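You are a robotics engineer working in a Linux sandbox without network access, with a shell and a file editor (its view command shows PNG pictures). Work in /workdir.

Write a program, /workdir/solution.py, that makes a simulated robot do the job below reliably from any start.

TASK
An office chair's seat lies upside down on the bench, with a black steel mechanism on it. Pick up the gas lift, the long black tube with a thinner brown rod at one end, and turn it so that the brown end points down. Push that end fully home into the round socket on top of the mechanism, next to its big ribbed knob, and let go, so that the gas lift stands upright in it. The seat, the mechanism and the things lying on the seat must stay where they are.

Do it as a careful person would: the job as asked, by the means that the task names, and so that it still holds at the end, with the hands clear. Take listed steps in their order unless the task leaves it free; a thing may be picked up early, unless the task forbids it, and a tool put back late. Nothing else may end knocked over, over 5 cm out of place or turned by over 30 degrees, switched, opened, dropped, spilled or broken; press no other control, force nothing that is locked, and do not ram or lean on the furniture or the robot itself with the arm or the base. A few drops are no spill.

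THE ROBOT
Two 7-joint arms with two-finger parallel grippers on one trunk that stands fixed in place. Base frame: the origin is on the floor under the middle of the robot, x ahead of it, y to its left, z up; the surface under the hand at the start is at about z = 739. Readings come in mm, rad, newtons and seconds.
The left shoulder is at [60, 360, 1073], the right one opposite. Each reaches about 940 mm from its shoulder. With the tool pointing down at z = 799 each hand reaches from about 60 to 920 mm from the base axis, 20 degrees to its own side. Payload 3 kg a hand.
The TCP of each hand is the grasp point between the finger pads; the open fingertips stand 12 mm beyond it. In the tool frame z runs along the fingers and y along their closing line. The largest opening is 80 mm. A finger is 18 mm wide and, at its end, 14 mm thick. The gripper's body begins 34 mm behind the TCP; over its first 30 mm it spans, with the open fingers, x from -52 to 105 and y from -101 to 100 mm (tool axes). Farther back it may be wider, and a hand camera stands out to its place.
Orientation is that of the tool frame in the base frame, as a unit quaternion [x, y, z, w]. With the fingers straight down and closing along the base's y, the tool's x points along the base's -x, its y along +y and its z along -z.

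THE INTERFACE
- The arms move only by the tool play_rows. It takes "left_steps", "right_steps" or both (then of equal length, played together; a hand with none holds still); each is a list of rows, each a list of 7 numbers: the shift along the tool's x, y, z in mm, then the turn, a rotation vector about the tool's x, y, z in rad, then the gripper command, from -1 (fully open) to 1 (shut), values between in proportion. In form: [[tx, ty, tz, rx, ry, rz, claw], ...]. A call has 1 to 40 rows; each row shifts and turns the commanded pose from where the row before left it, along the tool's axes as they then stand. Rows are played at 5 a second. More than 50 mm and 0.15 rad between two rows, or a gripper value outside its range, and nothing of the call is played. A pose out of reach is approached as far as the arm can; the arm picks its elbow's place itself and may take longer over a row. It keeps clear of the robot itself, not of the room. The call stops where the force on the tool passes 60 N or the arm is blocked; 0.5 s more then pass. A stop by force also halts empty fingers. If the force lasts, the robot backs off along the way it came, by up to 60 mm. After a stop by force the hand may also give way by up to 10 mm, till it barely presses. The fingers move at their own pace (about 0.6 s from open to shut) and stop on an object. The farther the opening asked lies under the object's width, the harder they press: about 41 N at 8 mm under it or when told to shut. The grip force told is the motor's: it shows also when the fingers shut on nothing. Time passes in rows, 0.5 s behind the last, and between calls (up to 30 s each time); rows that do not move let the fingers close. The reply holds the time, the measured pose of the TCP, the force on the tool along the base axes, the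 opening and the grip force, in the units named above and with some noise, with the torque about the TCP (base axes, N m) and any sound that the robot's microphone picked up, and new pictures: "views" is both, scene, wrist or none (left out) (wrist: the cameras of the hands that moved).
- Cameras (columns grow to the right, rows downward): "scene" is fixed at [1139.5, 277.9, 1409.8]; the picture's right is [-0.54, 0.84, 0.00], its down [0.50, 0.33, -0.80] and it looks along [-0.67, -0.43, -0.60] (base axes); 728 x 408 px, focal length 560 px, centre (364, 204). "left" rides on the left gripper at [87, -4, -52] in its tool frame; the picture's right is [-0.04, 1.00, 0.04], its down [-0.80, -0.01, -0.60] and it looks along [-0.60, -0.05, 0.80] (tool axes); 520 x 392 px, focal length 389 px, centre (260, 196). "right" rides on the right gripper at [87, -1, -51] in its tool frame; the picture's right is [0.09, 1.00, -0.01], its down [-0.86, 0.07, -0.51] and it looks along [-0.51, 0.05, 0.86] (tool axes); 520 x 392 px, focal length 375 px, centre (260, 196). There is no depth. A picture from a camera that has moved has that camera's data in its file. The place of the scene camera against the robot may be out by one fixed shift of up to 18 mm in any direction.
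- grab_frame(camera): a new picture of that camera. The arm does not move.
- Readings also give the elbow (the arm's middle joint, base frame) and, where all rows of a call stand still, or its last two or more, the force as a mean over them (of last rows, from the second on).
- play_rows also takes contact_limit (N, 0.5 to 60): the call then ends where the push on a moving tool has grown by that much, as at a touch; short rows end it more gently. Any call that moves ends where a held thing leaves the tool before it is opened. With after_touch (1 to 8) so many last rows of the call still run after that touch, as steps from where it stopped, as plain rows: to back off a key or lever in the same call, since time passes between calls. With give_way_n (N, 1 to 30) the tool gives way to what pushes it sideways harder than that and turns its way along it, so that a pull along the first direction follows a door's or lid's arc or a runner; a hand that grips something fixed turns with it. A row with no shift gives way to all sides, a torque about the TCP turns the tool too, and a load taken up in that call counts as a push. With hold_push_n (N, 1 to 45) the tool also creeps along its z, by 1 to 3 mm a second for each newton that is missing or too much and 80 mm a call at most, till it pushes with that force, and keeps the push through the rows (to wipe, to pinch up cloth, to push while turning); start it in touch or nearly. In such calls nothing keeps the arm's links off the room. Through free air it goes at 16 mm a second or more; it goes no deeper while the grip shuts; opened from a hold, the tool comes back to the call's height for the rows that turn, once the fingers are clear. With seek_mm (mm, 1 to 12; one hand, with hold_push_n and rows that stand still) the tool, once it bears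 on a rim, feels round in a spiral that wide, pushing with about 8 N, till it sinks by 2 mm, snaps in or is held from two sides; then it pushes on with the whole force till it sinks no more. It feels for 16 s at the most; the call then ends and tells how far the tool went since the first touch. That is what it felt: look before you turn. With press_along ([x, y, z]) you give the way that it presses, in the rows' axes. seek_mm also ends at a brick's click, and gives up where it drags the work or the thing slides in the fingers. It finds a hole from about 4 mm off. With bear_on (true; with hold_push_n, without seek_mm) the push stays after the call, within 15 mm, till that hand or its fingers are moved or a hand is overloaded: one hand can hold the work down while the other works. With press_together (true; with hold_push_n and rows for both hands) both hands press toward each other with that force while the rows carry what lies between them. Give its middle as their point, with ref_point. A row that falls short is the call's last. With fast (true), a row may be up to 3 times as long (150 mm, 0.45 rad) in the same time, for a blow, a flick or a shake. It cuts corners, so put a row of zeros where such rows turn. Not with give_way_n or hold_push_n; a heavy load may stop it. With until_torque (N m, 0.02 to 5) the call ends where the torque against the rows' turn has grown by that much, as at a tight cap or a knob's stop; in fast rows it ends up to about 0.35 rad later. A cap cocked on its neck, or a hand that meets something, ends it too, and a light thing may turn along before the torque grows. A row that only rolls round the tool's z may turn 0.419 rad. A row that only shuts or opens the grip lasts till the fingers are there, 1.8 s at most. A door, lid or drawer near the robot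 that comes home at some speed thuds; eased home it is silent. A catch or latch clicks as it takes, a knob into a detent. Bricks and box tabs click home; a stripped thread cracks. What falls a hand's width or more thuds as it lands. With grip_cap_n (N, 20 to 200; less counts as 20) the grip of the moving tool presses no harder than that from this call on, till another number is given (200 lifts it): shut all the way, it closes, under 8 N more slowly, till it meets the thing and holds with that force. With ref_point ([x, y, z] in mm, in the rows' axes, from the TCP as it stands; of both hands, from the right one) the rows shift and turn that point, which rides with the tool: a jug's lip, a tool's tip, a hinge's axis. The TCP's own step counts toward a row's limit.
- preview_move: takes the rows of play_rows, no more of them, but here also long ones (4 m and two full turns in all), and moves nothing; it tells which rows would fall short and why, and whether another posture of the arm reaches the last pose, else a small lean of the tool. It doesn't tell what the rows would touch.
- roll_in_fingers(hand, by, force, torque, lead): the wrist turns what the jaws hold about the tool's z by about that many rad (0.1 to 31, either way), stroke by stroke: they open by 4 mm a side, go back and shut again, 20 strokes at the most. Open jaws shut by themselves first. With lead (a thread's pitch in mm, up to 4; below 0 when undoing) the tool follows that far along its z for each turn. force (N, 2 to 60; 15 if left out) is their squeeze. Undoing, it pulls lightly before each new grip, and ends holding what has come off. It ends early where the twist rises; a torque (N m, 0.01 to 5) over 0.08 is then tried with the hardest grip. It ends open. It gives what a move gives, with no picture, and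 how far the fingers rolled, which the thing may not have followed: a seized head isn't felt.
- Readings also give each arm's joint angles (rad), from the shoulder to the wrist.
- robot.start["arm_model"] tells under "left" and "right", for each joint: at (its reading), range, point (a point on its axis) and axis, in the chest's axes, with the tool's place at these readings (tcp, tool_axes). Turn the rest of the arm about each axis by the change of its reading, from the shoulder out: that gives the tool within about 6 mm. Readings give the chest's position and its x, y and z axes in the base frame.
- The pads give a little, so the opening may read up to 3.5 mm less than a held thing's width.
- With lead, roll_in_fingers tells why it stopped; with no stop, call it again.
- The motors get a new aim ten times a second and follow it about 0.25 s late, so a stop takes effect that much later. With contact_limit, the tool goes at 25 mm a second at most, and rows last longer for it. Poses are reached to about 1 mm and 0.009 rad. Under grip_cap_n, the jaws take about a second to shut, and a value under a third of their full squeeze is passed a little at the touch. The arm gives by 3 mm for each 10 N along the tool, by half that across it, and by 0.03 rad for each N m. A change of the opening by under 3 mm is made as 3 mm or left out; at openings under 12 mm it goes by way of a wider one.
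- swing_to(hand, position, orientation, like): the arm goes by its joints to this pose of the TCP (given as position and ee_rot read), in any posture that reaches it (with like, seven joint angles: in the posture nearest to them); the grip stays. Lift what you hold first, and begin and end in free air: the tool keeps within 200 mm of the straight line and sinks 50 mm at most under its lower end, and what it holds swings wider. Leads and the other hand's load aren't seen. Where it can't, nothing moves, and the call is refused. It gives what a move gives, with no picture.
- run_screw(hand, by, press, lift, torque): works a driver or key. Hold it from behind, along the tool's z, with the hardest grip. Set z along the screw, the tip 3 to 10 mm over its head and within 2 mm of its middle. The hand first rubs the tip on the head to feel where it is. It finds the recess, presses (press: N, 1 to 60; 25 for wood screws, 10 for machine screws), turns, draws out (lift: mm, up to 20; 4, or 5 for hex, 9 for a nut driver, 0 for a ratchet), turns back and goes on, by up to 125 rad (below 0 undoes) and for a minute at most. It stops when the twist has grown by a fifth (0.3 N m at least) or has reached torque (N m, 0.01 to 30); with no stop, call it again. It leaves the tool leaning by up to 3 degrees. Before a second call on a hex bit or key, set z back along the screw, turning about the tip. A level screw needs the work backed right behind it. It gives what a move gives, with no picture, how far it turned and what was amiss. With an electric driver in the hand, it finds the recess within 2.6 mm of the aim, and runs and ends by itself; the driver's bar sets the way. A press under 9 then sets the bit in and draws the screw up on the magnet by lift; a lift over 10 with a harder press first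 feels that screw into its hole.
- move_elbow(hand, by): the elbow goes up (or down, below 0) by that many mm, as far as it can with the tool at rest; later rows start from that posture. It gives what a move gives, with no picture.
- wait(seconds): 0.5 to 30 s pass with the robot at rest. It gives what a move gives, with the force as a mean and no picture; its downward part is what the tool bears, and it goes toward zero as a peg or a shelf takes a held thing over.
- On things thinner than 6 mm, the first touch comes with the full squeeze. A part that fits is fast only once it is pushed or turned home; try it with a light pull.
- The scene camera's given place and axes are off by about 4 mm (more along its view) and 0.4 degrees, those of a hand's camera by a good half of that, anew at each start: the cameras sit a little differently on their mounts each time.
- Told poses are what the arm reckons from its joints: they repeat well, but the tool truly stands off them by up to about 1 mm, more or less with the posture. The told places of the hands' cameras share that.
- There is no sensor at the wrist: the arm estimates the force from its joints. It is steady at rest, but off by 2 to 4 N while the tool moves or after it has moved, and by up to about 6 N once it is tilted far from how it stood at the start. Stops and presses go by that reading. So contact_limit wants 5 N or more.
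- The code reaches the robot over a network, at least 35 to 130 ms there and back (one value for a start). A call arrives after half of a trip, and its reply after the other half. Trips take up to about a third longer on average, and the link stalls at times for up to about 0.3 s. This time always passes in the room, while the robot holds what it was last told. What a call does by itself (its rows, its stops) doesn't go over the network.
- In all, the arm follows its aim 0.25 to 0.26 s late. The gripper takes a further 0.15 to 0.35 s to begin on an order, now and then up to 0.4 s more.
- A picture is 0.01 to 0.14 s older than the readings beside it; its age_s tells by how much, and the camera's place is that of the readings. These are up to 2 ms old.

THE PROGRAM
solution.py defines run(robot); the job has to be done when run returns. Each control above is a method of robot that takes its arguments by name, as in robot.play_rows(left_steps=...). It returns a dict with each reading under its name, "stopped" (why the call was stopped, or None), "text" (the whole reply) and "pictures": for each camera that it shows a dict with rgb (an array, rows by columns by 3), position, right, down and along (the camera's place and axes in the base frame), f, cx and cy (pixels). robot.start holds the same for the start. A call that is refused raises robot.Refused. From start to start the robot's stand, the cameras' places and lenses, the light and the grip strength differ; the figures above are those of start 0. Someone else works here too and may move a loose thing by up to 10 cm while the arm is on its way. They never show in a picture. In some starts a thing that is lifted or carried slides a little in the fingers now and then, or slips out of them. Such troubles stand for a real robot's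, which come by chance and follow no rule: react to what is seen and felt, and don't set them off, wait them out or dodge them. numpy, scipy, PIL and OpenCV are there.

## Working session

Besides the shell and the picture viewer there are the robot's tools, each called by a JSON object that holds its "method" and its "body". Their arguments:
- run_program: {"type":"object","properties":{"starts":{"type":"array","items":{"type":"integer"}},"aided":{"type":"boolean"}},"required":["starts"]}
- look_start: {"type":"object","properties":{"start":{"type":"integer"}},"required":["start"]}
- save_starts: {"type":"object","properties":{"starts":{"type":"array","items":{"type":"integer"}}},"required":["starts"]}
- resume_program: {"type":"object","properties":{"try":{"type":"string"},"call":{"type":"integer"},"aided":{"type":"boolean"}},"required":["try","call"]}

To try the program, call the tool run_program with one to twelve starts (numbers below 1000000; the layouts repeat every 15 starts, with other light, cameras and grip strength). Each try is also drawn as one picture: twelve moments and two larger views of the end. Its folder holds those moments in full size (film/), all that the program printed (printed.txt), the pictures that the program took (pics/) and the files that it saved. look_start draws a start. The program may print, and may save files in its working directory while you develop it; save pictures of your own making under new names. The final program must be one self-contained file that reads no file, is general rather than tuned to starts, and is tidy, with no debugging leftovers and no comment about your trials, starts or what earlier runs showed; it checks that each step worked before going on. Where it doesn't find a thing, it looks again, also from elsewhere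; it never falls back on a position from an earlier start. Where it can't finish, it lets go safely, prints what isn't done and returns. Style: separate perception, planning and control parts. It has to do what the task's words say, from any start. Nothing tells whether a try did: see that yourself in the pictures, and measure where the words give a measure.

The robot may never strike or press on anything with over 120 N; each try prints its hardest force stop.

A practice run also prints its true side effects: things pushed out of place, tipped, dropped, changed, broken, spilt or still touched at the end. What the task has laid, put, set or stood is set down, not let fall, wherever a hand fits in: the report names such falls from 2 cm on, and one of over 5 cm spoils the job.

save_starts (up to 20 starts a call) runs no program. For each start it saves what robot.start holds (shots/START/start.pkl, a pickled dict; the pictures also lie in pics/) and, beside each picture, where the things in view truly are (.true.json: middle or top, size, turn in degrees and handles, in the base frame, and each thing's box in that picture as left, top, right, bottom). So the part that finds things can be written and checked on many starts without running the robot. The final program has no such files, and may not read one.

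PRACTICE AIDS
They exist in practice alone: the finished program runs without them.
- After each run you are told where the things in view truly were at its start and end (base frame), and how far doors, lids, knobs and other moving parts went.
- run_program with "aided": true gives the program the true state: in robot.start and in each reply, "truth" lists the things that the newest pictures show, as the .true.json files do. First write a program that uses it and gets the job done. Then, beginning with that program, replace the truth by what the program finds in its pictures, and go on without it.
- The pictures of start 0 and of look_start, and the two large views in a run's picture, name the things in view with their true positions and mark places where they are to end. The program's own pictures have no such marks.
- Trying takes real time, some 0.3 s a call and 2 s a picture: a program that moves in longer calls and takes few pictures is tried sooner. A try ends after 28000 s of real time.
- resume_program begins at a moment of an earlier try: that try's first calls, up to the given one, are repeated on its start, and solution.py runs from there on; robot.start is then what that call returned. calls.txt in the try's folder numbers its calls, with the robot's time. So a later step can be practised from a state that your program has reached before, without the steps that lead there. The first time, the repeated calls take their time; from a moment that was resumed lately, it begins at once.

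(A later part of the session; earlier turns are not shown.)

{"method": "run_program", "body": {"starts": [278,279,1000,245,34,11,229,215,162,124,112,271]}}

```text
start 278: the program ran to its end; ended at 125 s after 85 calls; force stops 0; side effects: none; picture: runs/056_start278/film.png
truly, at the start (base frame, mm): tilt housing middle [724.0, 52.0, 859.0], turned to -0.0 degrees (shut 0.0, open 10.0); tilt tension knob middle [677.0, 56.0, 916.0], turned to 0.0 degrees (shut 0.0, open 720.0); gas lift outer tube middle [766.0, -297.0, 1036.0], slid to -0.0 (shut 0.0, open 107.0); machine screw middle [725.0, 141.0, 831.0], turned 75.0 degrees; machine screw middle [619.0, 6.0, 837.0], turned -95.0 degrees; kitchen roll middle [596.0, -456.0, 869.0], turned -85.0 degrees; chair tilt mechanism middle [745.0, 50.0, 847.0], turned -95.0 degrees; seat height lever middle [748.0, -173.0, 875.0], turned to -0.0 degrees (shut 0.0, open 9.0); long cross-head screwdriver middle [604.0, -54.0, 840.0], turned -19.0 degrees; chair seat middle [739.0, 50.0, 793.0], turned -95.0 degrees; gas lift middle [766.0, -297.0, 842.0], turned -99.0 degrees
truly, at the end (base frame, mm): tilt housing middle [720.0, 50.0, 859.0], turned to -0.0 degrees (shut 0.0, open 10.0); gas lift outer tube middle [767.0, 46.0, 1163.0], slid to -0.0 (shut 0.0, open 107.0); gas lift middle [767.0, 46.0, 970.0], turned -42.0 degrees; tilt tension knob middle [673.0, 54.0, 916.0], turned to 0.0 degrees (shut 0.0, open 720.0); machine screw middle [619.0, 6.0, 837.0], turned -94.0 degrees; long cross-head screwdriver middle [604.0, -54.0, 840.0], turned -19.0 degrees; machine screw middle [725.0, 141.0, 831.0], turned 75.0 degrees; chair tilt mechanism middle [741.0, 48.0, 847.0],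 turned -95.0 degrees; seat height lever middle [744.0, -175.0, 875.0], turned to -0.0 degrees (shut 0.0, open 9.0); chair seat middle [739.0, 50.0, 793.0], turned -95.0 degrees
truly, parts that move: tilt housing turns from 0 (shut) to 10 (open) degrees: -0 at the start, -0 to -0 on the way, -0 at the end; tilt tension knob turns from 0 (shut) to 720 (open) degrees: 0 at the start, 0 to 0 on the way, 0 at the end; gas lift outer tube slides from 0 (shut) to 107 (open) mm: -0 at the start, -0 to -0 on the way, -0 at the end; seat height lever turns from 0 (shut) to 9 (open) degrees: -0 at the start, -0 to -0 on the way, -0 at the end; castor wheel turns from 0 (shut) to 360 (open) degrees: 0 at the start, 0 to 0 on the way, 0 at the end
Done: the gas lift stands in the socket, pushed home.

start 279: the program ran to its end; ended at 228 s after 158 calls; force stops 0; side effects: none; picture: runs/056_start279/film.png
truly, at the start (base frame, mm): tilt housing middle [685.0, 135.0, 864.0], turned to -0.0 degrees (shut 0.0, open 10.0); gas lift outer tube middle [726.0, -226.0, 1040.0], slid to -0.0 (shut 0.0, open 106.0); gas lift middle [726.0, -226.0, 847.0], turned -90.0 degrees; tilt tension knob middle [639.0, 138.0, 920.0], turned to 0.0 degrees (shut 0.0, open 720.0); mug middle [567.0, -387.0, 802.0], turned -173.0 degrees; seat height lever middle [716.0, -88.0, 879.0], turned to -0.0 degrees (shut 0.0, open 9.0); machine screw middle [583.0, 86.0, 842.0], turned -93.0 degrees; machine screw middle [684.0, 224.0, 836.0], turned 77.0 degrees; chair tilt mechanism middle [707.0, 134.0, 852.0], turned -93.0 degrees; long cross-head screwdriver middle [569.0, 26.0, 845.0], turned -17.0 degrees; sponge middle [782.0, -483.0, 769.0]; chair seat middle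 [701.0, 134.0, 797.0], turned -93.0 degrees
truly, at the end (base frame, mm): tilt housing middle [686.0, 136.0, 864.0], turned to -0.0 degrees (shut 0.0, open 10.0); gas lift outer tube middle [732.0, 134.0, 1167.0], slid to -0.0 (shut 0.0, open 106.0); gas lift middle [732.0, 134.0, 974.0], turned -23.0 degrees; tilt tension knob middle [639.0, 138.0, 920.0], turned to 0.0 degrees (shut 0.0, open 720.0); machine screw middle [583.0, 86.0, 842.0], turned -93.0 degrees; long cross-head screwdriver middle [569.0, 26.0, 845.0], turned -17.0 degrees; chair tilt mechanism middle [707.0, 135.0, 852.0], turned -93.0 degrees; machine screw middle [684.0, 225.0, 836.0], turned 77.0 degrees; seat height lever middle [717.0, -87.0, 879.0], turned to -0.0 degrees (shut 0.0, open 9.0); chair seat middle [701.0, 134.0, 797.0], turned -93.0 degrees
truly, parts that move: tilt housing turns from 0 (shut) to 10 (open) degrees: -0 at the start, -0 to -0 on the way, -0 at the end; gas lift outer tube slides from 0 (shut) to 106 (open) mm: -0 at the start, -0 to -0 on the way, -0 at the end; tilt tension knob turns from 0 (shut) to 720 (open) degrees: 0 at the start, 0 to 0 on the way, 0 at the end; seat height lever turns from 0 (shut) to 9 (open) degrees: -0 at the start, -0 to -0 on the way, -0 at the end; castor wheel turns from 0 (shut) to 360 (open) degrees: 0 at the start, 0 to 0 on the way, 0 at the end; castor wheel turns from 0 (shut) to 360 (open) degrees: 0 at the start, 0 to 0 on the way, 0 at the end; castor wheel turns from 0 (shut) to 360 (open) degrees: 0 at the start, 0 to 0 on the way, 0 at the end
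Done: the gas lift stands in the socket, pushed home.

start 1000: the program ran to its end; ended at 137 s after 97 calls; force stops 0; side effects: none; picture: runs/056_start1000/film.png
truly, at the start (base frame, mm): tilt housing middle [763.0, 127.0, 859.0], turned to -0.0 degrees (shut 0.0, open 10.0); lid middle [661.0, -319.0, 972.0], turned 59.0 degrees; gas lift outer tube middle [809.0, -239.0, 1038.0], slid to -0.0 (shut 0.0, open 108.0); tilt tension knob middle [716.0, 131.0, 917.0], turned to 0.0 degrees (shut 0.0, open 720.0); machine screw middle [657.0, 82.0, 837.0], turned -96.0 degrees; water bottle middle [661.0, -319.0, 860.0], turned 59.0 degrees; seat height lever middle [783.0, -101.0, 875.0], turned to -0.0 degrees (shut 0.0, open 9.0); gas lift middle [809.0, -239.0, 842.0], turned -97.0 degrees; machine screw middle [766.0, 217.0, 831.0], turned 74.0 degrees; long cross-head screwdriver middle [639.0, 21.0, 840.0], turned -20.0 degrees; chair tilt mechanism middle [784.0, 124.0, 848.0], turned -96.0 degrees; chair seat middle [778.0, 124.0, 792.0], turned -96.0 degrees
truly, at the end (base frame, mm): tilt housing middle [763.0, 126.0, 859.0], turned to -0.0 degrees (shut 0.0, open 10.0); gas lift outer tube middle [810.0, 121.0, 1167.0], slid to -0.0 (shut 0.0, open 108.0); gas lift middle [810.0, 121.0, 971.0], turned -40.0 degrees; tilt tension knob middle [715.0, 131.0, 917.0], turned to 0.0 degrees (shut 0.0, open 720.0); machine screw middle [657.0, 82.0, 837.0], turned -96.0 degrees; long cross-head screwdriver middle [639.0, 21.0, 840.0], turned -20.0 degrees; machine screw middle [766.0, 217.0, 831.0], turned 74.0 degrees; chair tilt mechanism middle [784.0, 124.0, 848.0], turned -96.0 degrees; seat height lever middle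 [782.0, -102.0, 875.0], turned to -0.0 degrees (shut 0.0, open 9.0); chair seat middle [778.0, 124.0, 792.0], turned -96.0 degrees; lid middle [661.0, -319.0, 972.0], turned 59.0 degrees
truly, parts that move: tilt housing turns from 0 (shut) to 10 (open) degrees: -0 at the start, -0 to -0 on the way, -0 at the end; gas lift outer tube slides from 0 (shut) to 108 (open) mm: -0 at the start, -0 to -0 on the way, -0 at the end; tilt tension knob turns from 0 (shut) to 720 (open) degrees: 0 at the start, 0 to 0 on the way, 0 at the end; seat height lever turns from 0 (shut) to 9 (open) degrees: -0 at the start, -0 to -0 on the way, -0 at the end
Done: the gas lift stands in the socket, pushed home.

start 245: the program ran to its end; ended at 151 s after 99 calls; force stops 0; side effects: none; picture: runs/056_start245/film.png
truly, at the start (base frame, mm): tilt housing middle [692.0, 95.0, 868.0], turned to -0.0 degrees (shut 0.0, open 10.0); gas lift outer tube middle [731.0, -269.0, 1045.0], slid to -0.0 (shut 0.0, open 107.0); tilt tension knob middle [645.0, 101.0, 925.0], turned to 0.0 degrees (shut 0.0, open 720.0); seat height lever middle [708.0, -131.0, 884.0], turned to -0.0 degrees (shut 0.0, open 9.0); gas lift middle [731.0, -269.0, 851.0], turned -92.0 degrees; machine screw middle [586.0, 53.0, 846.0], turned -97.0 degrees; machine screw middle [697.0, 185.0, 840.0], turned 73.0 degrees; long cross-head screwdriver middle [568.0, -6.0, 849.0], turned -21.0 degrees; chair tilt mechanism middle [713.0, 93.0, 856.0], turned -97.0 degrees; chair seat middle [707.0, 93.0, 801.0], turned -97.0 degrees
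truly, at the end (base frame, mm): tilt housing middle [692.0, 95.0, 868.0], turned to -0.0 degrees (shut 0.0, open 10.0); gas lift outer tube middle [739.0, 90.0, 1172.0], slid to -0.0 (shut 0.0, open 107.0); gas lift middle [739.0, 90.0, 979.0], turned -32.0 degrees; tilt tension knob middle [645.0, 101.0, 925.0], turned to 0.0 degrees (shut 0.0, open 720.0); machine screw middle [586.0, 53.0, 846.0], turned -97.0 degrees; machine screw middle [697.0, 185.0, 840.0], turned 73.0 degrees; long cross-head screwdriver middle [568.0, -6.0, 849.0], turned -21.0 degrees; chair tilt mechanism middle [713.0, 93.0, 856.0], turned -97.0 degrees; seat height lever middle [708.0, -131.0, 884.0], turned to -0.0 degrees (shut 0.0, open 9.0); chair seat middle [707.0, 93.0, 801.0], turned -97.0 degrees
truly, parts that move: tilt housing turns from 0 (shut) to 10 (open) degrees: -0 at the start, -0 to -0 on the way, -0 at the end; gas lift outer tube slides from 0 (shut) to 107 (open) mm: -0 at the start, -0 to -0 on the way, -0 at the end; tilt tension knob turns from 0 (shut) to 720 (open) degrees: 0 at the start, 0 to 0 on the way, 0 at the end; seat height lever turns from 0 (shut) to 9 (open) degrees: -0 at the start, -0 to -0 on the way, -0 at the end; castor wheel turns from 0 (shut) to 360 (open) degrees: 0 at the start, 0 to 0 on the way, 0 at the end
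Done: the gas lift stands in the socket, pushed home.

start 34: the program ran to its end; ended at 174 s after 117 calls; force stops 0; side effects: none; picture: runs/056_start34/film.png
truly, at the start (base frame, mm): tilt housing middle [752.0, 185.0, 854.0], turned to -0.0 degrees (shut 0.0, open 10.0); gas lift outer tube middle [861.0, -168.0, 1031.0], slid to -0.0 (shut 0.0, open 107.0); kitchen roll middle [702.0, -341.0, 864.0], turned 166.0 degrees; gas lift middle [861.0, -168.0, 837.0], turned -89.0 degrees; seat height lever middle [812.0, -34.0, 869.0], turned to -0.0 degrees (shut 0.0, open 9.0); tilt tension knob middle [705.0, 181.0, 911.0], turned to 0.0 degrees (shut 0.0, open 720.0); long cross-head screwdriver middle [650.0, 60.0, 834.0], turned -10.0 degrees; lid middle [722.0, -573.0, 965.0], turned -169.0 degrees; machine screw middle [656.0, 122.0, 832.0], turned -85.0 degrees; machine screw middle [738.0, 274.0, 826.0], turned 84.0 degrees; sponge middle [866.0, -389.0, 758.0]; chair tilt mechanism middle [773.0, 187.0, 842.0], turned -85.0 degrees; water bottle middle [722.0, -573.0, 855.0], turned -169.0 degrees; chair seat middle [767.0, 185.0, 787.0], turned -85.0 degrees
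truly, at the end (base frame, mm): tilt housing middle [752.0, 185.0, 854.0], turned to -0.0 degrees (shut 0.0, open 10.0); gas lift outer tube middle [798.0, 189.0, 1159.0], slid to -0.0 (shut 0.0, open 107.0); gas lift middle [798.0, 189.0, 965.0], turned 27.0 degrees; tilt tension knob middle [705.0, 181.0, 911.0], turned to 0.0 degrees (shut 0.0, open 720.0); seat height lever middle [812.0, -34.0, 869.0], turned to -0.0 degrees (shut 0.0, open 9.0); long cross-head screwdriver middle [650.0, 60.0, 834.0], turned -10.0 degrees; machine screw middle [656.0, 122.0, 832.0], turned -85.0 degrees; chair tilt mechanism middle [773.0, 187.0, 842.0], turned -85.0 degrees; chair seat middle [767.0, 185.0, 787.0], turned -85.0 degrees
truly, parts that move: tilt housing turns from 0 (shut) to 10 (open) degrees: -0 at the start, -0 to -0 on the way, -0 at the end; gas lift outer tube slides from 0 (shut) to 107 (open) mm: -0 at the start, -0 to -0 on the way, -0 at the end; seat height lever turns from 0 (shut) to 9 (open) degrees: -0 at the start, -0 to -0 on the way, -0 at the end; tilt tension knob turns from 0 (shut) to 720 (open) degrees: 0 at the start, 0 to 0 on the way, 0 at the end; castor wheel turns from 0 (shut) to 360 (open) degrees: 0 at the start, 0 to 0 on the way, 0 at the end
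Done: the gas lift stands in the socket, pushed home.

start 11: the program ran to its end; ended at 122 s after 77 calls; force stops 0; side effects: none; picture: runs/056_start11/film.png
truly, at the start (base frame, mm): tilt housing middle [677.0, 254.0, 855.0], turned to -0.0 degrees (shut 0.0, open 10.0); gas lift outer tube middle [782.0, -104.0, 1033.0], slid to -0.0 (shut 0.0, open 107.0); tilt tension knob middle [630.0, 249.0, 912.0], turned to 0.0 degrees (shut 0.0, open 720.0); machine screw middle [661.0, 343.0, 828.0], turned 86.0 degrees; machine screw middle [582.0, 189.0, 833.0], turned -84.0 degrees; seat height lever middle [743.0, 36.0, 871.0], turned to -0.0 degrees (shut 0.0, open 9.0); chair tilt mechanism middle [698.0, 256.0, 844.0], turned -84.0 degrees; long cross-head screwdriver middle [578.0, 127.0, 836.0], turned -8.0 degrees; gas lift middle [782.0, -104.0, 838.0], turned -80.0 degrees; chair seat middle [692.0, 255.0, 788.0], turned -84.0 degrees; oil can middle [585.0, -309.0, 842.0], turned -144.0 degrees
truly, at the end (base frame, mm): tilt housing middle [677.0, 254.0, 855.0], turned to -0.0 degrees (shut 0.0, open 10.0); gas lift outer tube middle [724.0, 259.0, 1161.0], slid to -0.0 (shut 0.0, open 107.0); gas lift middle [724.0, 259.0, 966.0], turned -23.0 degrees; tilt tension knob middle [630.0, 249.0, 912.0], turned to 0.0 degrees (shut 0.0, open 720.0); machine screw middle [582.0, 189.0, 833.0], turned -84.0 degrees; machine screw middle [661.0, 343.0, 828.0], turned 86.0 degrees; long cross-head screwdriver middle [578.0, 127.0, 836.0], turned -8.0 degrees; chair tilt mechanism middle [698.0, 256.0, 844.0], turned -84.0 degrees; seat height lever middle [743.0, 36.0, 871.0], turned to -0.0 degrees (shut 0.0, open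 9.0); chair seat middle [692.0, 255.0, 788.0], turned -84.0 degrees
truly, parts that move: tilt housing turns from 0 (shut) to 10 (open) degrees: -0 at the start, -0 to -0 on the way, -0 at the end; gas lift outer tube slides from 0 (shut) to 107 (open) mm: -0 at the start, -0 to -0 on the way, -0 at the end; tilt tension knob turns from 0 (shut) to 720 (open) degrees: 0 at the start, 0 to 0 on the way, 0 at the end; seat height lever turns from 0 (shut) to 9 (open) degrees: -0 at the start, -0 to -0 on the way, -0 at the end; castor wheel turns from 0 (shut) to 360 (open) degrees: 0 at the start, 0 to 0 on the way, 0 at the end
Done: the gas lift stands in the socket, pushed home.

start 229: the program ran to its end; ended at 207 s after 135 calls; force stops 0; side effects: none; picture: runs/056_start229/film.png
truly, at the start (base frame, mm): tilt housing middle [752.0, 185.0, 854.0], turned to -0.0 degrees (shut 0.0, open 10.0); tilt tension knob middle [705.0, 181.0, 911.0], turned to 0.0 degrees (shut 0.0, open 720.0); machine screw middle [656.0, 122.0, 832.0], turned -85.0 degrees; machine screw middle [738.0, 274.0, 826.0], turned 84.0 degrees; kitchen roll middle [702.0, -341.0, 864.0], turned 166.0 degrees; gas lift outer tube middle [861.0, -168.0, 1031.0], slid to -0.0 (shut 0.0, open 107.0); chair tilt mechanism middle [773.0, 187.0, 842.0], turned -85.0 degrees; long cross-head screwdriver middle [650.0, 60.0, 834.0], turned -10.0 degrees; chair seat middle [767.0, 185.0, 787.0], turned -85.0 degrees; seat height lever middle [812.0, -34.0, 869.0], turned to -0.0 degrees (shut 0.0, open 9.0)
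truly, at the end (base frame, mm): tilt housing middle [752.0, 185.0, 854.0], turned to -0.0 degrees (shut 0.0, open 10.0); gas lift outer tube middle [798.0, 189.0, 1159.0], slid to -0.0 (shut 0.0, open 107.0); gas lift middle [798.0, 189.0, 965.0], turned 29.0 degrees; tilt tension knob middle [705.0, 181.0, 911.0], turned to 0.0 degrees (shut 0.0, open 720.0); long cross-head screwdriver middle [650.0, 60.0, 834.0], turned -10.0 degrees; machine screw middle [738.0, 274.0, 826.0], turned 84.0 degrees; chair tilt mechanism middle [773.0, 187.0, 842.0], turned -85.0 degrees; seat height lever middle [813.0, -34.0, 869.0], turned to -0.0 degrees (shut 0.0, open 9.0); chair seat middle [767.0, 185.0, 787.0], turned -85.0 degrees
truly, parts that move: tilt housing turns from 0 (shut) to 10 (open) degrees: -0 at the start, -0 to -0 on the way, -0 at the end; tilt tension knob turns from 0 (shut) to 720 (open) degrees: 0 at the start, 0 to 0 on the way, 0 at the end; gas lift outer tube slides from 0 (shut) to 107 (open) mm: -0 at the start, -0 to -0 on the way, -0 at the end; seat height lever turns from 0 (shut) to 9 (open) degrees: -0 at the start, -0 to -0 on the way, -0 at the end; castor wheel turns from 0 (shut) to 360 (open) degrees: 0 at the start, 0 to 0 on the way, 0 at the end
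Done: the gas lift stands in the socket, pushed home.

start 215: the program ran to its end; ended at 788 s after 690 calls; force stops 0; side effects: none; picture: runs/056_start215/film.png
truly, at the start (base frame, mm): tilt housing middle [753.0, 88.0, 761.0], turned to -0.0 degrees (shut 0.0, open 10.0); tilt tension knob middle [712.0, 93.0, 810.0], turned to 0.0 degrees (shut 0.0, open 720.0); machine screw middle [660.0, 51.0, 742.0], turned -97.0 degrees; gas lift outer tube middle [536.0, -202.0, 685.0], slid to -0.0 (shut 0.0, open 93.0); machine screw middle [757.0, 167.0, 737.0], turned 73.0 degrees; seat height lever middle [767.0, -109.0, 775.0], turned to -0.0 degrees (shut 0.0, open 9.0); gas lift middle [706.0, -209.0, 685.0], turned -92.0 degrees; chair tilt mechanism middle [771.0, 86.0, 751.0], turned -97.0 degrees; long cross-head screwdriver middle [644.0, -1.0, 744.0], turned -21.0 degrees; chair seat middle [766.0, 86.0, 702.0], turned -97.0 degrees; sponge middle [699.0, -431.0, 677.0]
truly, at the end (base frame, mm): tilt housing middle [752.0, 89.0, 761.0], turned to -0.0 degrees (shut 0.0, open 10.0)
truly, parts that move: tilt housing turns from 0 (shut) to 10 (open) degrees: -0 at the start, -0 to -0 on the way, -0 at the end; tilt tension knob turns from 0 (shut) to 720 (open) degrees: 0 at the start, 0 to 0 on the way, 0 at the end; gas lift outer tube slides from 0 (shut) to 93 (open) mm: -0 at the start, -0 to -0 on the way, -0 at the end; seat height lever turns from 0 (shut) to 9 (open) degrees: -0 at the start, -0 to 0.1 on the way, -0 at the end; castor wheel turns from 0 (shut) to 360 (open) degrees: 0 at the start, 0 to 0 on the way, 0 at the end; castor wheel turns from 0 (shut) to 360 (open) degrees: 0 at the start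, 0 to 0 on the way, 0 at the end; castor wheel turns from 0 (shut) to 360 (open) degrees: 0 at the start, 0 to 0 on the way, 0 at the end
Setback: the gas lift slipped out of the fingers.
Setback: the fingers met something on their way round the tube.
Setback: the fingers did not get hold of the tube.
Setback: something is in the hand's way to the gas lift.
Setback: the fingers met something on their way round the tube.
Setback: the fingers met something on their way round the tube.
Setback: the fingers met something on their way round the tube.
Setback: the fingers met something on their way round the tube.
Setback: the fingers met something on their way round the tube.
Setback: the fingers met something on their way round the tube.
Not done: the gas lift is not home in the socket.

start 162: the program ran to its end; ended at 258 s after 189 calls; force stops 0; side effects: none; picture: runs/056_start162/film.png
truly, at the start (base frame, mm): tilt housing middle [719.0, 196.0, 796.0], turned to -0.0 degrees (shut 0.0, open 10.0); tilt tension knob middle [675.0, 193.0, 850.0], turned to 0.0 degrees (shut 0.0, open 720.0); seat height lever middle [772.0, -9.0, 811.0], turned to -0.0 degrees (shut 0.0, open 9.0); machine screw middle [708.0, 279.0, 771.0], turned 83.0 degrees; machine screw middle [628.0, 139.0, 776.0], turned -86.0 degrees; long cross-head screwdriver middle [622.0, 81.0, 778.0], turned -10.0 degrees; chair tilt mechanism middle [739.0, 197.0, 786.0], turned -86.0 degrees; gas lift middle [720.0, -135.0, 716.0], turned -86.0 degrees; gas lift outer tube middle [539.0, -146.0, 716.0], slid to -0.0 (shut 0.0, open 100.0); chair seat middle [733.0, 196.0, 734.0], turned -86.0 degrees
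truly, at the end (base frame, mm): tilt housing middle [719.0, 196.0, 796.0], turned to -0.0 degrees (shut 0.0, open 10.0); gas lift outer tube middle [763.0, 199.0, 1082.0], slid to -0.0 (shut 0.0, open 100.0); gas lift middle [763.0, 199.0, 900.0], turned -114.0 degrees; seat height lever middle [772.0, -9.0, 811.0], turned to -0.0 degrees (shut 0.0, open 9.0); tilt tension knob middle [675.0, 193.0, 850.0], turned to 0.0 degrees (shut 0.0, open 720.0); long cross-head screwdriver middle [622.0, 81.0, 778.0], turned -10.0 degrees; machine screw middle [628.0, 139.0, 776.0], turned -86.0 degrees; machine screw middle [708.0, 280.0, 771.0], turned 83.0 degrees; chair tilt mechanism middle [739.0, 197.0, 786.0], turned -86.0 degrees; chair seat middle [733.0, 196.0, 734.0], turned -86.0 degrees
truly, parts that move: tilt housing turns from 0 (shut) to 10 (open) degrees: -0 at the start, -0 to -0 on the way, -0 at the end; tilt tension knob turns from 0 (shut) to 720 (open) degrees: 0 at the start, 0 to 0 on the way, 0 at the end; seat height lever turns from 0 (shut) to 9 (open) degrees: -0 at the start, -0 to -0 on the way, -0 at the end; gas lift outer tube slides from 0 (shut) to 100 (open) mm: -0 at the start, -0 to -0 on the way, -0 at the end; castor wheel turns from 0 (shut) to 360 (open) degrees: 0 at the start, 0 to 0 on the way, 0 at the end; castor wheel turns from 0 (shut) to 360 (open) degrees: 0 at the start, 0 to 0 on the way, 0 at the end
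Setback: the gas lift slipped out of the fingers.
Setback: the fingers met something on their way round the tube.
Done: the gas lift stands in the socket, pushed home.

start 124: the program ran to its end; ended at 221 s after 160 calls; force stops 0; side effects: none; picture: runs/056_start124/film.png
truly, at the start (base frame, mm): tilt housing middle [817.0, 191.0, 740.0], turned to -0.0 degrees (shut 0.0, open 10.0); tilt tension knob middle [776.0, 188.0, 789.0], turned to 0.0 degrees (shut 0.0, open 720.0); machine screw middle [733.0, 137.0, 721.0], turned -85.0 degrees; machine screw middle [805.0, 268.0, 716.0], turned 84.0 degrees; chair tilt mechanism middle [835.0, 192.0, 730.0], turned -85.0 degrees; long cross-head screwdriver middle [728.0, 83.0, 723.0], turned -10.0 degrees; chair seat middle [830.0, 191.0, 682.0], turned -85.0 degrees; gas lift outer tube middle [660.0, -113.0, 665.0], slid to -0.0 (shut 0.0, open 93.0)
truly, at the end (base frame, mm): tilt housing middle [817.0, 191.0, 740.0], turned to -0.0 degrees (shut 0.0, open 10.0); gas lift outer tube middle [857.0, 194.0, 1005.0], slid to -0.0 (shut 0.0, open 93.0); gas lift middle [857.0, 194.0, 836.0], turned -138.0 degrees; tilt tension knob middle [776.0, 188.0, 789.0], turned to 0.0 degrees (shut 0.0, open 720.0); machine screw middle [805.0, 268.0, 716.0], turned 84.0 degrees; machine screw middle [733.0, 137.0, 721.0], turned -85.0 degrees; long cross-head screwdriver middle [728.0, 83.0, 722.0], turned -9.0 degrees; chair tilt mechanism middle [835.0, 192.0, 730.0], turned -85.0 degrees; seat height lever middle [869.0, 1.0, 753.0], turned to -0.0 degrees (shut 0.0, open 9.0); chair seat middle [830.0, 191.0, 682.0], turned -85.0 degrees
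truly, parts that move: tilt housing turns from 0 (shut) to 10 (open) degrees: -0 at the start, -0 to -0 on the way, -0 at the end; tilt tension knob turns from 0 (shut) to 720 (open) degrees: 0 at the start, 0 to 0 on the way, 0 at the end; gas lift outer tube slides from 0 (shut) to 93 (open) mm: -0 at the start, -0 to -0 on the way, -0 at the end; seat height lever turns from 0 (shut) to 9 (open) degrees: -0 at the start, -0 to -0 on the way, -0 at the end; castor wheel turns from 0 (shut) to 360 (open) degrees: 0 at the start, 0 to 0 on the way, 0 at the end; castor wheel turns from 0 (shut) to 360 (open) degrees: 0 at the start, 0 to 0 on the way, 0 at the end; castor wheel turns from 0 (shut) to 360 (open) degrees: 0 at the start, 0 to 0 on the way, 0 at the end
Done: the gas lift stands in the socket, pushed home.

start 112: the program ran to its end; ended at 367 s after 271 calls; force stops 0; side effects: none; picture: runs/056_start112/film.png
truly, at the start (base frame, mm): tilt housing middle [705.0, 189.0, 809.0], turned to -0.0 degrees (shut 0.0, open 10.0); tilt tension knob middle [661.0, 187.0, 863.0], turned to 0.0 degrees (shut 0.0, open 720.0); machine screw middle [696.0, 272.0, 783.0], turned 82.0 degrees; machine screw middle [613.0, 134.0, 789.0], turned -88.0 degrees; chair tilt mechanism middle [725.0, 189.0, 798.0], turned -88.0 degrees; seat height lever middle [752.0, -18.0, 824.0], turned to -0.0 degrees (shut 0.0, open 9.0); chair seat middle [719.0, 189.0, 747.0], turned -88.0 degrees; long cross-head screwdriver middle [605.0, 76.0, 791.0], turned -12.0 degrees; gas lift middle [697.0, -142.0, 729.0], turned -88.0 degrees; gas lift outer tube middle [516.0, -149.0, 729.0], slid to -0.0 (shut 0.0, open 100.0)
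truly, at the end (base frame, mm): tilt housing middle [705.0, 189.0, 809.0], turned to -0.0 degrees (shut 0.0, open 10.0); gas lift outer tube middle [749.0, 190.0, 1095.0], slid to -0.0 (shut 0.0, open 100.0); gas lift middle [749.0, 190.0, 913.0], turned -113.0 degrees; seat height lever middle [752.0, -18.0, 824.0], turned to -0.0 degrees (shut 0.0, open 9.0); tilt tension knob middle [661.0, 187.0, 863.0], turned to 0.0 degrees (shut 0.0, open 720.0); long cross-head screwdriver middle [605.0, 77.0, 791.0], turned -12.0 degrees; machine screw middle [696.0, 273.0, 783.0], turned 82.0 degrees; machine screw middle [613.0, 134.0, 789.0], turned -88.0 degrees; chair tilt mechanism middle [725.0, 190.0, 798.0], turned -88.0 degrees; chair seat middle [719.0, 189.0, 747.0], turned -88.0 degrees
truly, parts that move: tilt housing turns from 0 (shut) to 10 (open) degrees: -0 at the start, -0 to -0 on the way, -0 at the end; tilt tension knob turns from 0 (shut) to 720 (open) degrees: 0 at the start, 0 to 0 on the way, 0 at the end; seat height lever turns from 0 (shut) to 9 (open) degrees: -0 at the start, -0 to -0 on the way, -0 at the end; gas lift outer tube slides from 0 (shut) to 100 (open) mm: -0 at the start, -0 to -0 on the way, -0 at the end; castor wheel turns from 0 (shut) to 360 (open) degrees: 0 at the start, 0 to 0 on the way, 0 at the end; castor wheel turns from 0 (shut) to 360 (open) degrees: 0 at the start, 0 to 0 on the way, 0 at the end
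Setback: the gas lift slipped out of the fingers.
Setback: the gas lift slipped out of the fingers.
Setback: the fingers met something on their way round the tube.
Setback: the gas lift slipped out of the fingers.
Done: the gas lift stands in the socket, pushed home.

start 271: the program ran to its end; ended at 175 s after 131 calls; force stops 0; side effects: none; picture: runs/056_start271/film.png
truly, at the start (base frame, mm): tilt housing middle [742.0, 202.0, 778.0], turned to -0.0 degrees (shut 0.0, open 10.0); tilt tension knob middle [700.0, 202.0, 830.0], turned to 0.0 degrees (shut 0.0, open 720.0); gas lift outer tube middle [553.0, -125.0, 700.0], slid to -0.0 (shut 0.0, open 97.0); machine screw middle [736.0, 283.0, 753.0], turned 80.0 degrees; seat height lever middle [782.0, 1.0, 793.0], turned to -0.0 degrees (shut 0.0, open 9.0); machine screw middle [652.0, 152.0, 759.0], turned -90.0 degrees; gas lift middle [727.0, -108.0, 700.0], turned -84.0 degrees; chair tilt mechanism middle [761.0, 202.0, 768.0], turned -90.0 degrees; long cross-head screwdriver middle [642.0, 97.0, 761.0], turned -14.0 degrees; chair seat middle [756.0, 202.0, 718.0], turned -90.0 degrees
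truly, at the end (base frame, mm): tilt housing middle [742.0, 202.0, 778.0], turned to -0.0 degrees (shut 0.0, open 10.0); gas lift outer tube middle [784.0, 202.0, 1054.0], slid to -0.0 (shut 0.0, open 97.0); gas lift middle [784.0, 202.0, 879.0], turned -139.0 degrees; tilt tension knob middle [700.0, 202.0, 830.0], turned to 0.0 degrees (shut 0.0, open 720.0); seat height lever middle [782.0, 1.0, 793.0], turned to -0.0 degrees (shut 0.0, open 9.0); machine screw middle [736.0, 283.0, 753.0], turned 80.0 degrees; long cross-head screwdriver middle [642.0, 97.0, 761.0], turned -14.0 degrees; chair tilt mechanism middle [761.0, 202.0, 768.0], turned -90.0 degrees; machine screw middle [652.0, 152.0, 759.0], turned -90.0 degrees; chair seat middle [756.0, 202.0, 718.0], turned -90.0 degrees
truly, parts that move: tilt housing turns from 0 (shut) to 10 (open) degrees: -0 at the start, -0 to -0 on the way, -0 at the end; tilt tension knob turns from 0 (shut) to 720 (open) degrees: 0 at the start, 0 to 0 on the way, 0 at the end; gas lift outer tube slides from 0 (shut) to 97 (open) mm: -0 at the start, -0 to -0 on the way, -0 at the end; seat height lever turns from 0 (shut) to 9 (open) degrees: -0 at the start, -0 to -0 on the way, -0 at the end; castor wheel turns from 0 (shut) to 360 (open) degrees: 0 at the start, 0 to 0 on the way, 0 at the end; castor wheel turns from 0 (shut) to 360 (open) degrees: 0 at the start, 0 to 0 on the way, 0 at the end; castor wheel turns from 0 (shut) to 360 (open) degrees: 0 at the start, 0 to 0 on the way, 0 at the end
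Done: the gas lift stands in the socket, pushed home.
```

View /workdir/runs/056_start215/film.png

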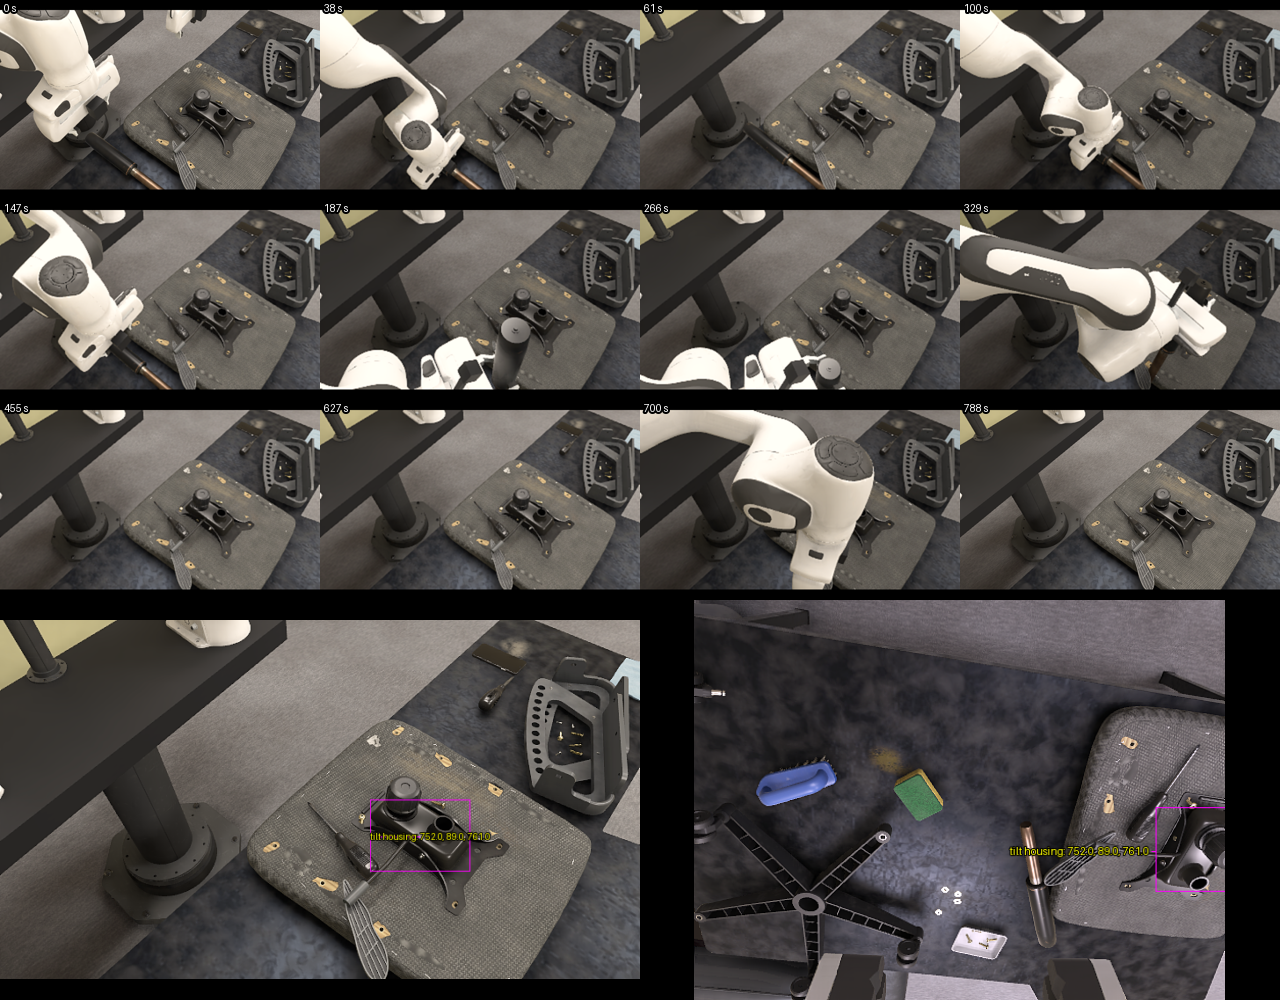

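```bash
cd /workdir && dev/T 056_start215 "find_gas|find_sock|TROUBLE|swing|thud|snap|STOP|stopped|SHORT|grasp|hold_push" 130 | head -70
```

```text
 >> find lift [ 790.7 -209.38 687.89] ax [-57.25 2.31 -0.14] k 0.961
 >> find_socket sock [791.84 86.78 805.45] k 0.942
33 grasp<pick r [ 601.2 -202.7 686.2] F [-1.4 -0.9 0.5] w 45.5 
36 turn_upright<raise_upright r [ 620.4 -210.8 783.3] F [-2. -0.5 -0.3] w 0.0 LEFT 9
!! TROUBLE the gas lift slipped out of the fingers
 >> find lift [ 806.26 -160.59 689.04] ax [-57.06 5.23 0.16] k 0.926
 >> find_socket sock [792.03 87.01 805.31] k 0.946
76 reach_round<pick r C [ 622.9 -151.1 738. ] F [-0.1 -0.5 0.2] w 65.0 STOP 6
!! TROUBLE the fingers met something on their way round the tube
82 roll_clear<pick r C [ 623.8 -144.1 719.9] F [-0.8 -0.2 0.7] w 0.0 STOP 16
83 roll_clear<pick r {8.0} [ 621. -179.8 719.1] F [-2.5 -1.5 7.9] w 0.0 
86 roll_clear<pick r C [ 623.5 -161.6 719.8] F [-0.1 0.1 -1. ] w 0.0 STOP 15
87 roll_clear<pick r {8.0} [ 620.2 -197.6 719.3] F [-1.2 0.6 6.3] w 0.0 
 >> find lift [ 806.4 -196.35 686.48] ax [-57.04 5.47 0.35] k 0.935
 >> find_socket sock [791.33 86.74 805.97] k 0.943
128 grasp<pick r [ 623.2 -179.3 687.8] F [0.6 0.3 1.1] w 46.2 
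158 carry<bring_to_socket r C [ 827.8 -228.3 993.2] F [ 0.4 -0.1 1.1] w 47.9 thud STOP 4
171 renew_grip<raise_upright r C [ 828.1 -228.2 993. ] F [-0.8 0.8 -0.1] w 44.9 STOP 4
173 grasp_low<renew_grip r C [ 826.7 -227.1 860.8] F [-0.3 0.3 2.8] w 54.8 
174 grasp<grasp_low r [ 827. -227.4 861. ] F [-2.3 0.1 4.5] w 46.9 
177 raise_upright<carry r C [ 826.7 -227.5 986.4] F [-0.3 0.5 1. ] w 47.5 thud STOP 12
203 renew_grip<raise_upright r C [ 825.7 -228.8 986.3] F [ 0.5 0.9 -6.8] w 45.5 STOP 30
205 grasp_low<renew_grip r C [ 823. -228.7 863.9] F [-0.7 2. 1. ] w 55.8 
206 grasp<grasp_low r [ 823.2 -229.3 863.9] F [-0.3 1.7 0.4] w 47.5 
209 raise_upright<carry r C [ 823.4 -228.2 1001.8] F [ -0.8 0.6 -11. ] w 44.9 thud STOP 13
222 raise_upright<carry r C [ 822.7 -228.5 1022.4] F [0.2 0. 1.2] w 45.5 STOP 2
235 renew_grip<raise_upright r C [ 822.8 -227.7 1021.9] F [0.4 1. 0.2] w 41.9 STOP 4
237 grasp_low<renew_grip r C [ 823. -227.9 866.6] F [0.3 1.8 1.2] w 56.8 
238 grasp<grasp_low r [ 823.1 -228. 867.1] F [0.5 1.5 1. ] w 46.9 
254 carry<bring_to_socket r C [ 825.2 -20.6 1030. ] F [-0.7 -1.3 -8.7] w 44.9 thud STOP 33
 >> find lift [ 811.3 -145.18 733.58] ax [ 2.79 22.12 52.78] k 0.930
267 renew_grip<raise_upright r C [ 831.7 -36. 1020.3] F [-2.5 -5.7 -3.3] w 44.6 STOP 6
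269 grasp_low<renew_grip r C [830. -30.2 899. ] F [-0.5 0.2 1.5] w 55.4 
270 grasp<grasp_low r [830. -30.2 899.1] F [-0.6 0.1 1.4] w 0.0 
!! TROUBLE the fingers did not get hold of the tube
 >> find None
 >> find lift [ 744.69 -216.54 687.43] ax [55.03 15.96 0.43] k 0.960
 >> find_socket sock [790.73 82.29 805.18] k 0.942
330 reach_round<draw_nearer r C [ 772.3 -208.6 757.8] F [-1.2 -2.6 1.9] w 42.2 STOP 7
!! TROUBLE something is in the hand's way to the gas lift
 >> find None
 >> find lift [ 744.39 -216.99 688.82] ax [54.92 16.36 -0.16] k 0.969
 >> find_socket sock [790.5 82.65 805.11] k 0.937
390 reach_round<draw_nearer r C [ 773.9 -213. 716.9] F [-1.1 -1.3 5.8] w 42.2 STOP 11
!! TROUBLE the fingers met something on their way round the tube
 >> find None
 >> find lift [ 744.34 -216.82 687.82] ax [54.91 16.33 1.22] k 0.963
 >> find_socket sock [790.16 84.13 804.97] k 0.950
452 reach_round<draw_nearer r C [ 771.9 -209.2 744.7] F [ 2.3 -2.3 -0.5] w 42.6 STOP 4
!! TROUBLE the fingers met something on their way round the tube
 >> find None
 >> find lift [ 744.64 -215.88 688.03] ax [55.04 15.93 0.59] k 0.958
 >> find_socket sock [789.84 84.41 805.26] k 0.945
514 reach_round<draw_nearer r C [ 773. -209.7 741.7] F [-1.6 -1.3 4.7] w 42.6 STOP 6
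!! TROUBLE the fingers met something on their way round the tube
 >> find None
 >> find lift [ 744.4 -217.1 688.45] ax [54.91 16.36 0.84] k 0.964
 >> find_socket sock [790.34 84.23 804.99] k 0.945
576 reach_round<draw_nearer r C [ 771.8 -208.8 744. ] F [ 0.1 -0.8 2.2] w 42.6 STOP 5
!! TROUBLE the fingers met something on their way round the tube
 >> find lift [ 742.56 -216.32 691.55] ax [55.07 15.57 -2.84] k 0.971
 >> find_socket sock [790.15 84.86 805.47] k 0.950
620 reach_round<draw_nearer r C [ 774.8 -212.7 716.7] F [-1.7 0.3 5.8] w 42.2 STOP 11
!! TROUBLE the fingers met something on their way round the tube
 >> find None
 >> find lift [ 744.19 -216.66 688.26] ax [54.97 16.18 0.39] k 0.954
 >> find_socket sock [790.5 86.37 805.34] k 0.939
682 reach_round<draw_nearer r C [ 772.8 -208.9 745.4] F [ 0.1 -1.5 0.8] w 42.6 STOP 5
!! TROUBLE the fingers met something on their way round the tube
```

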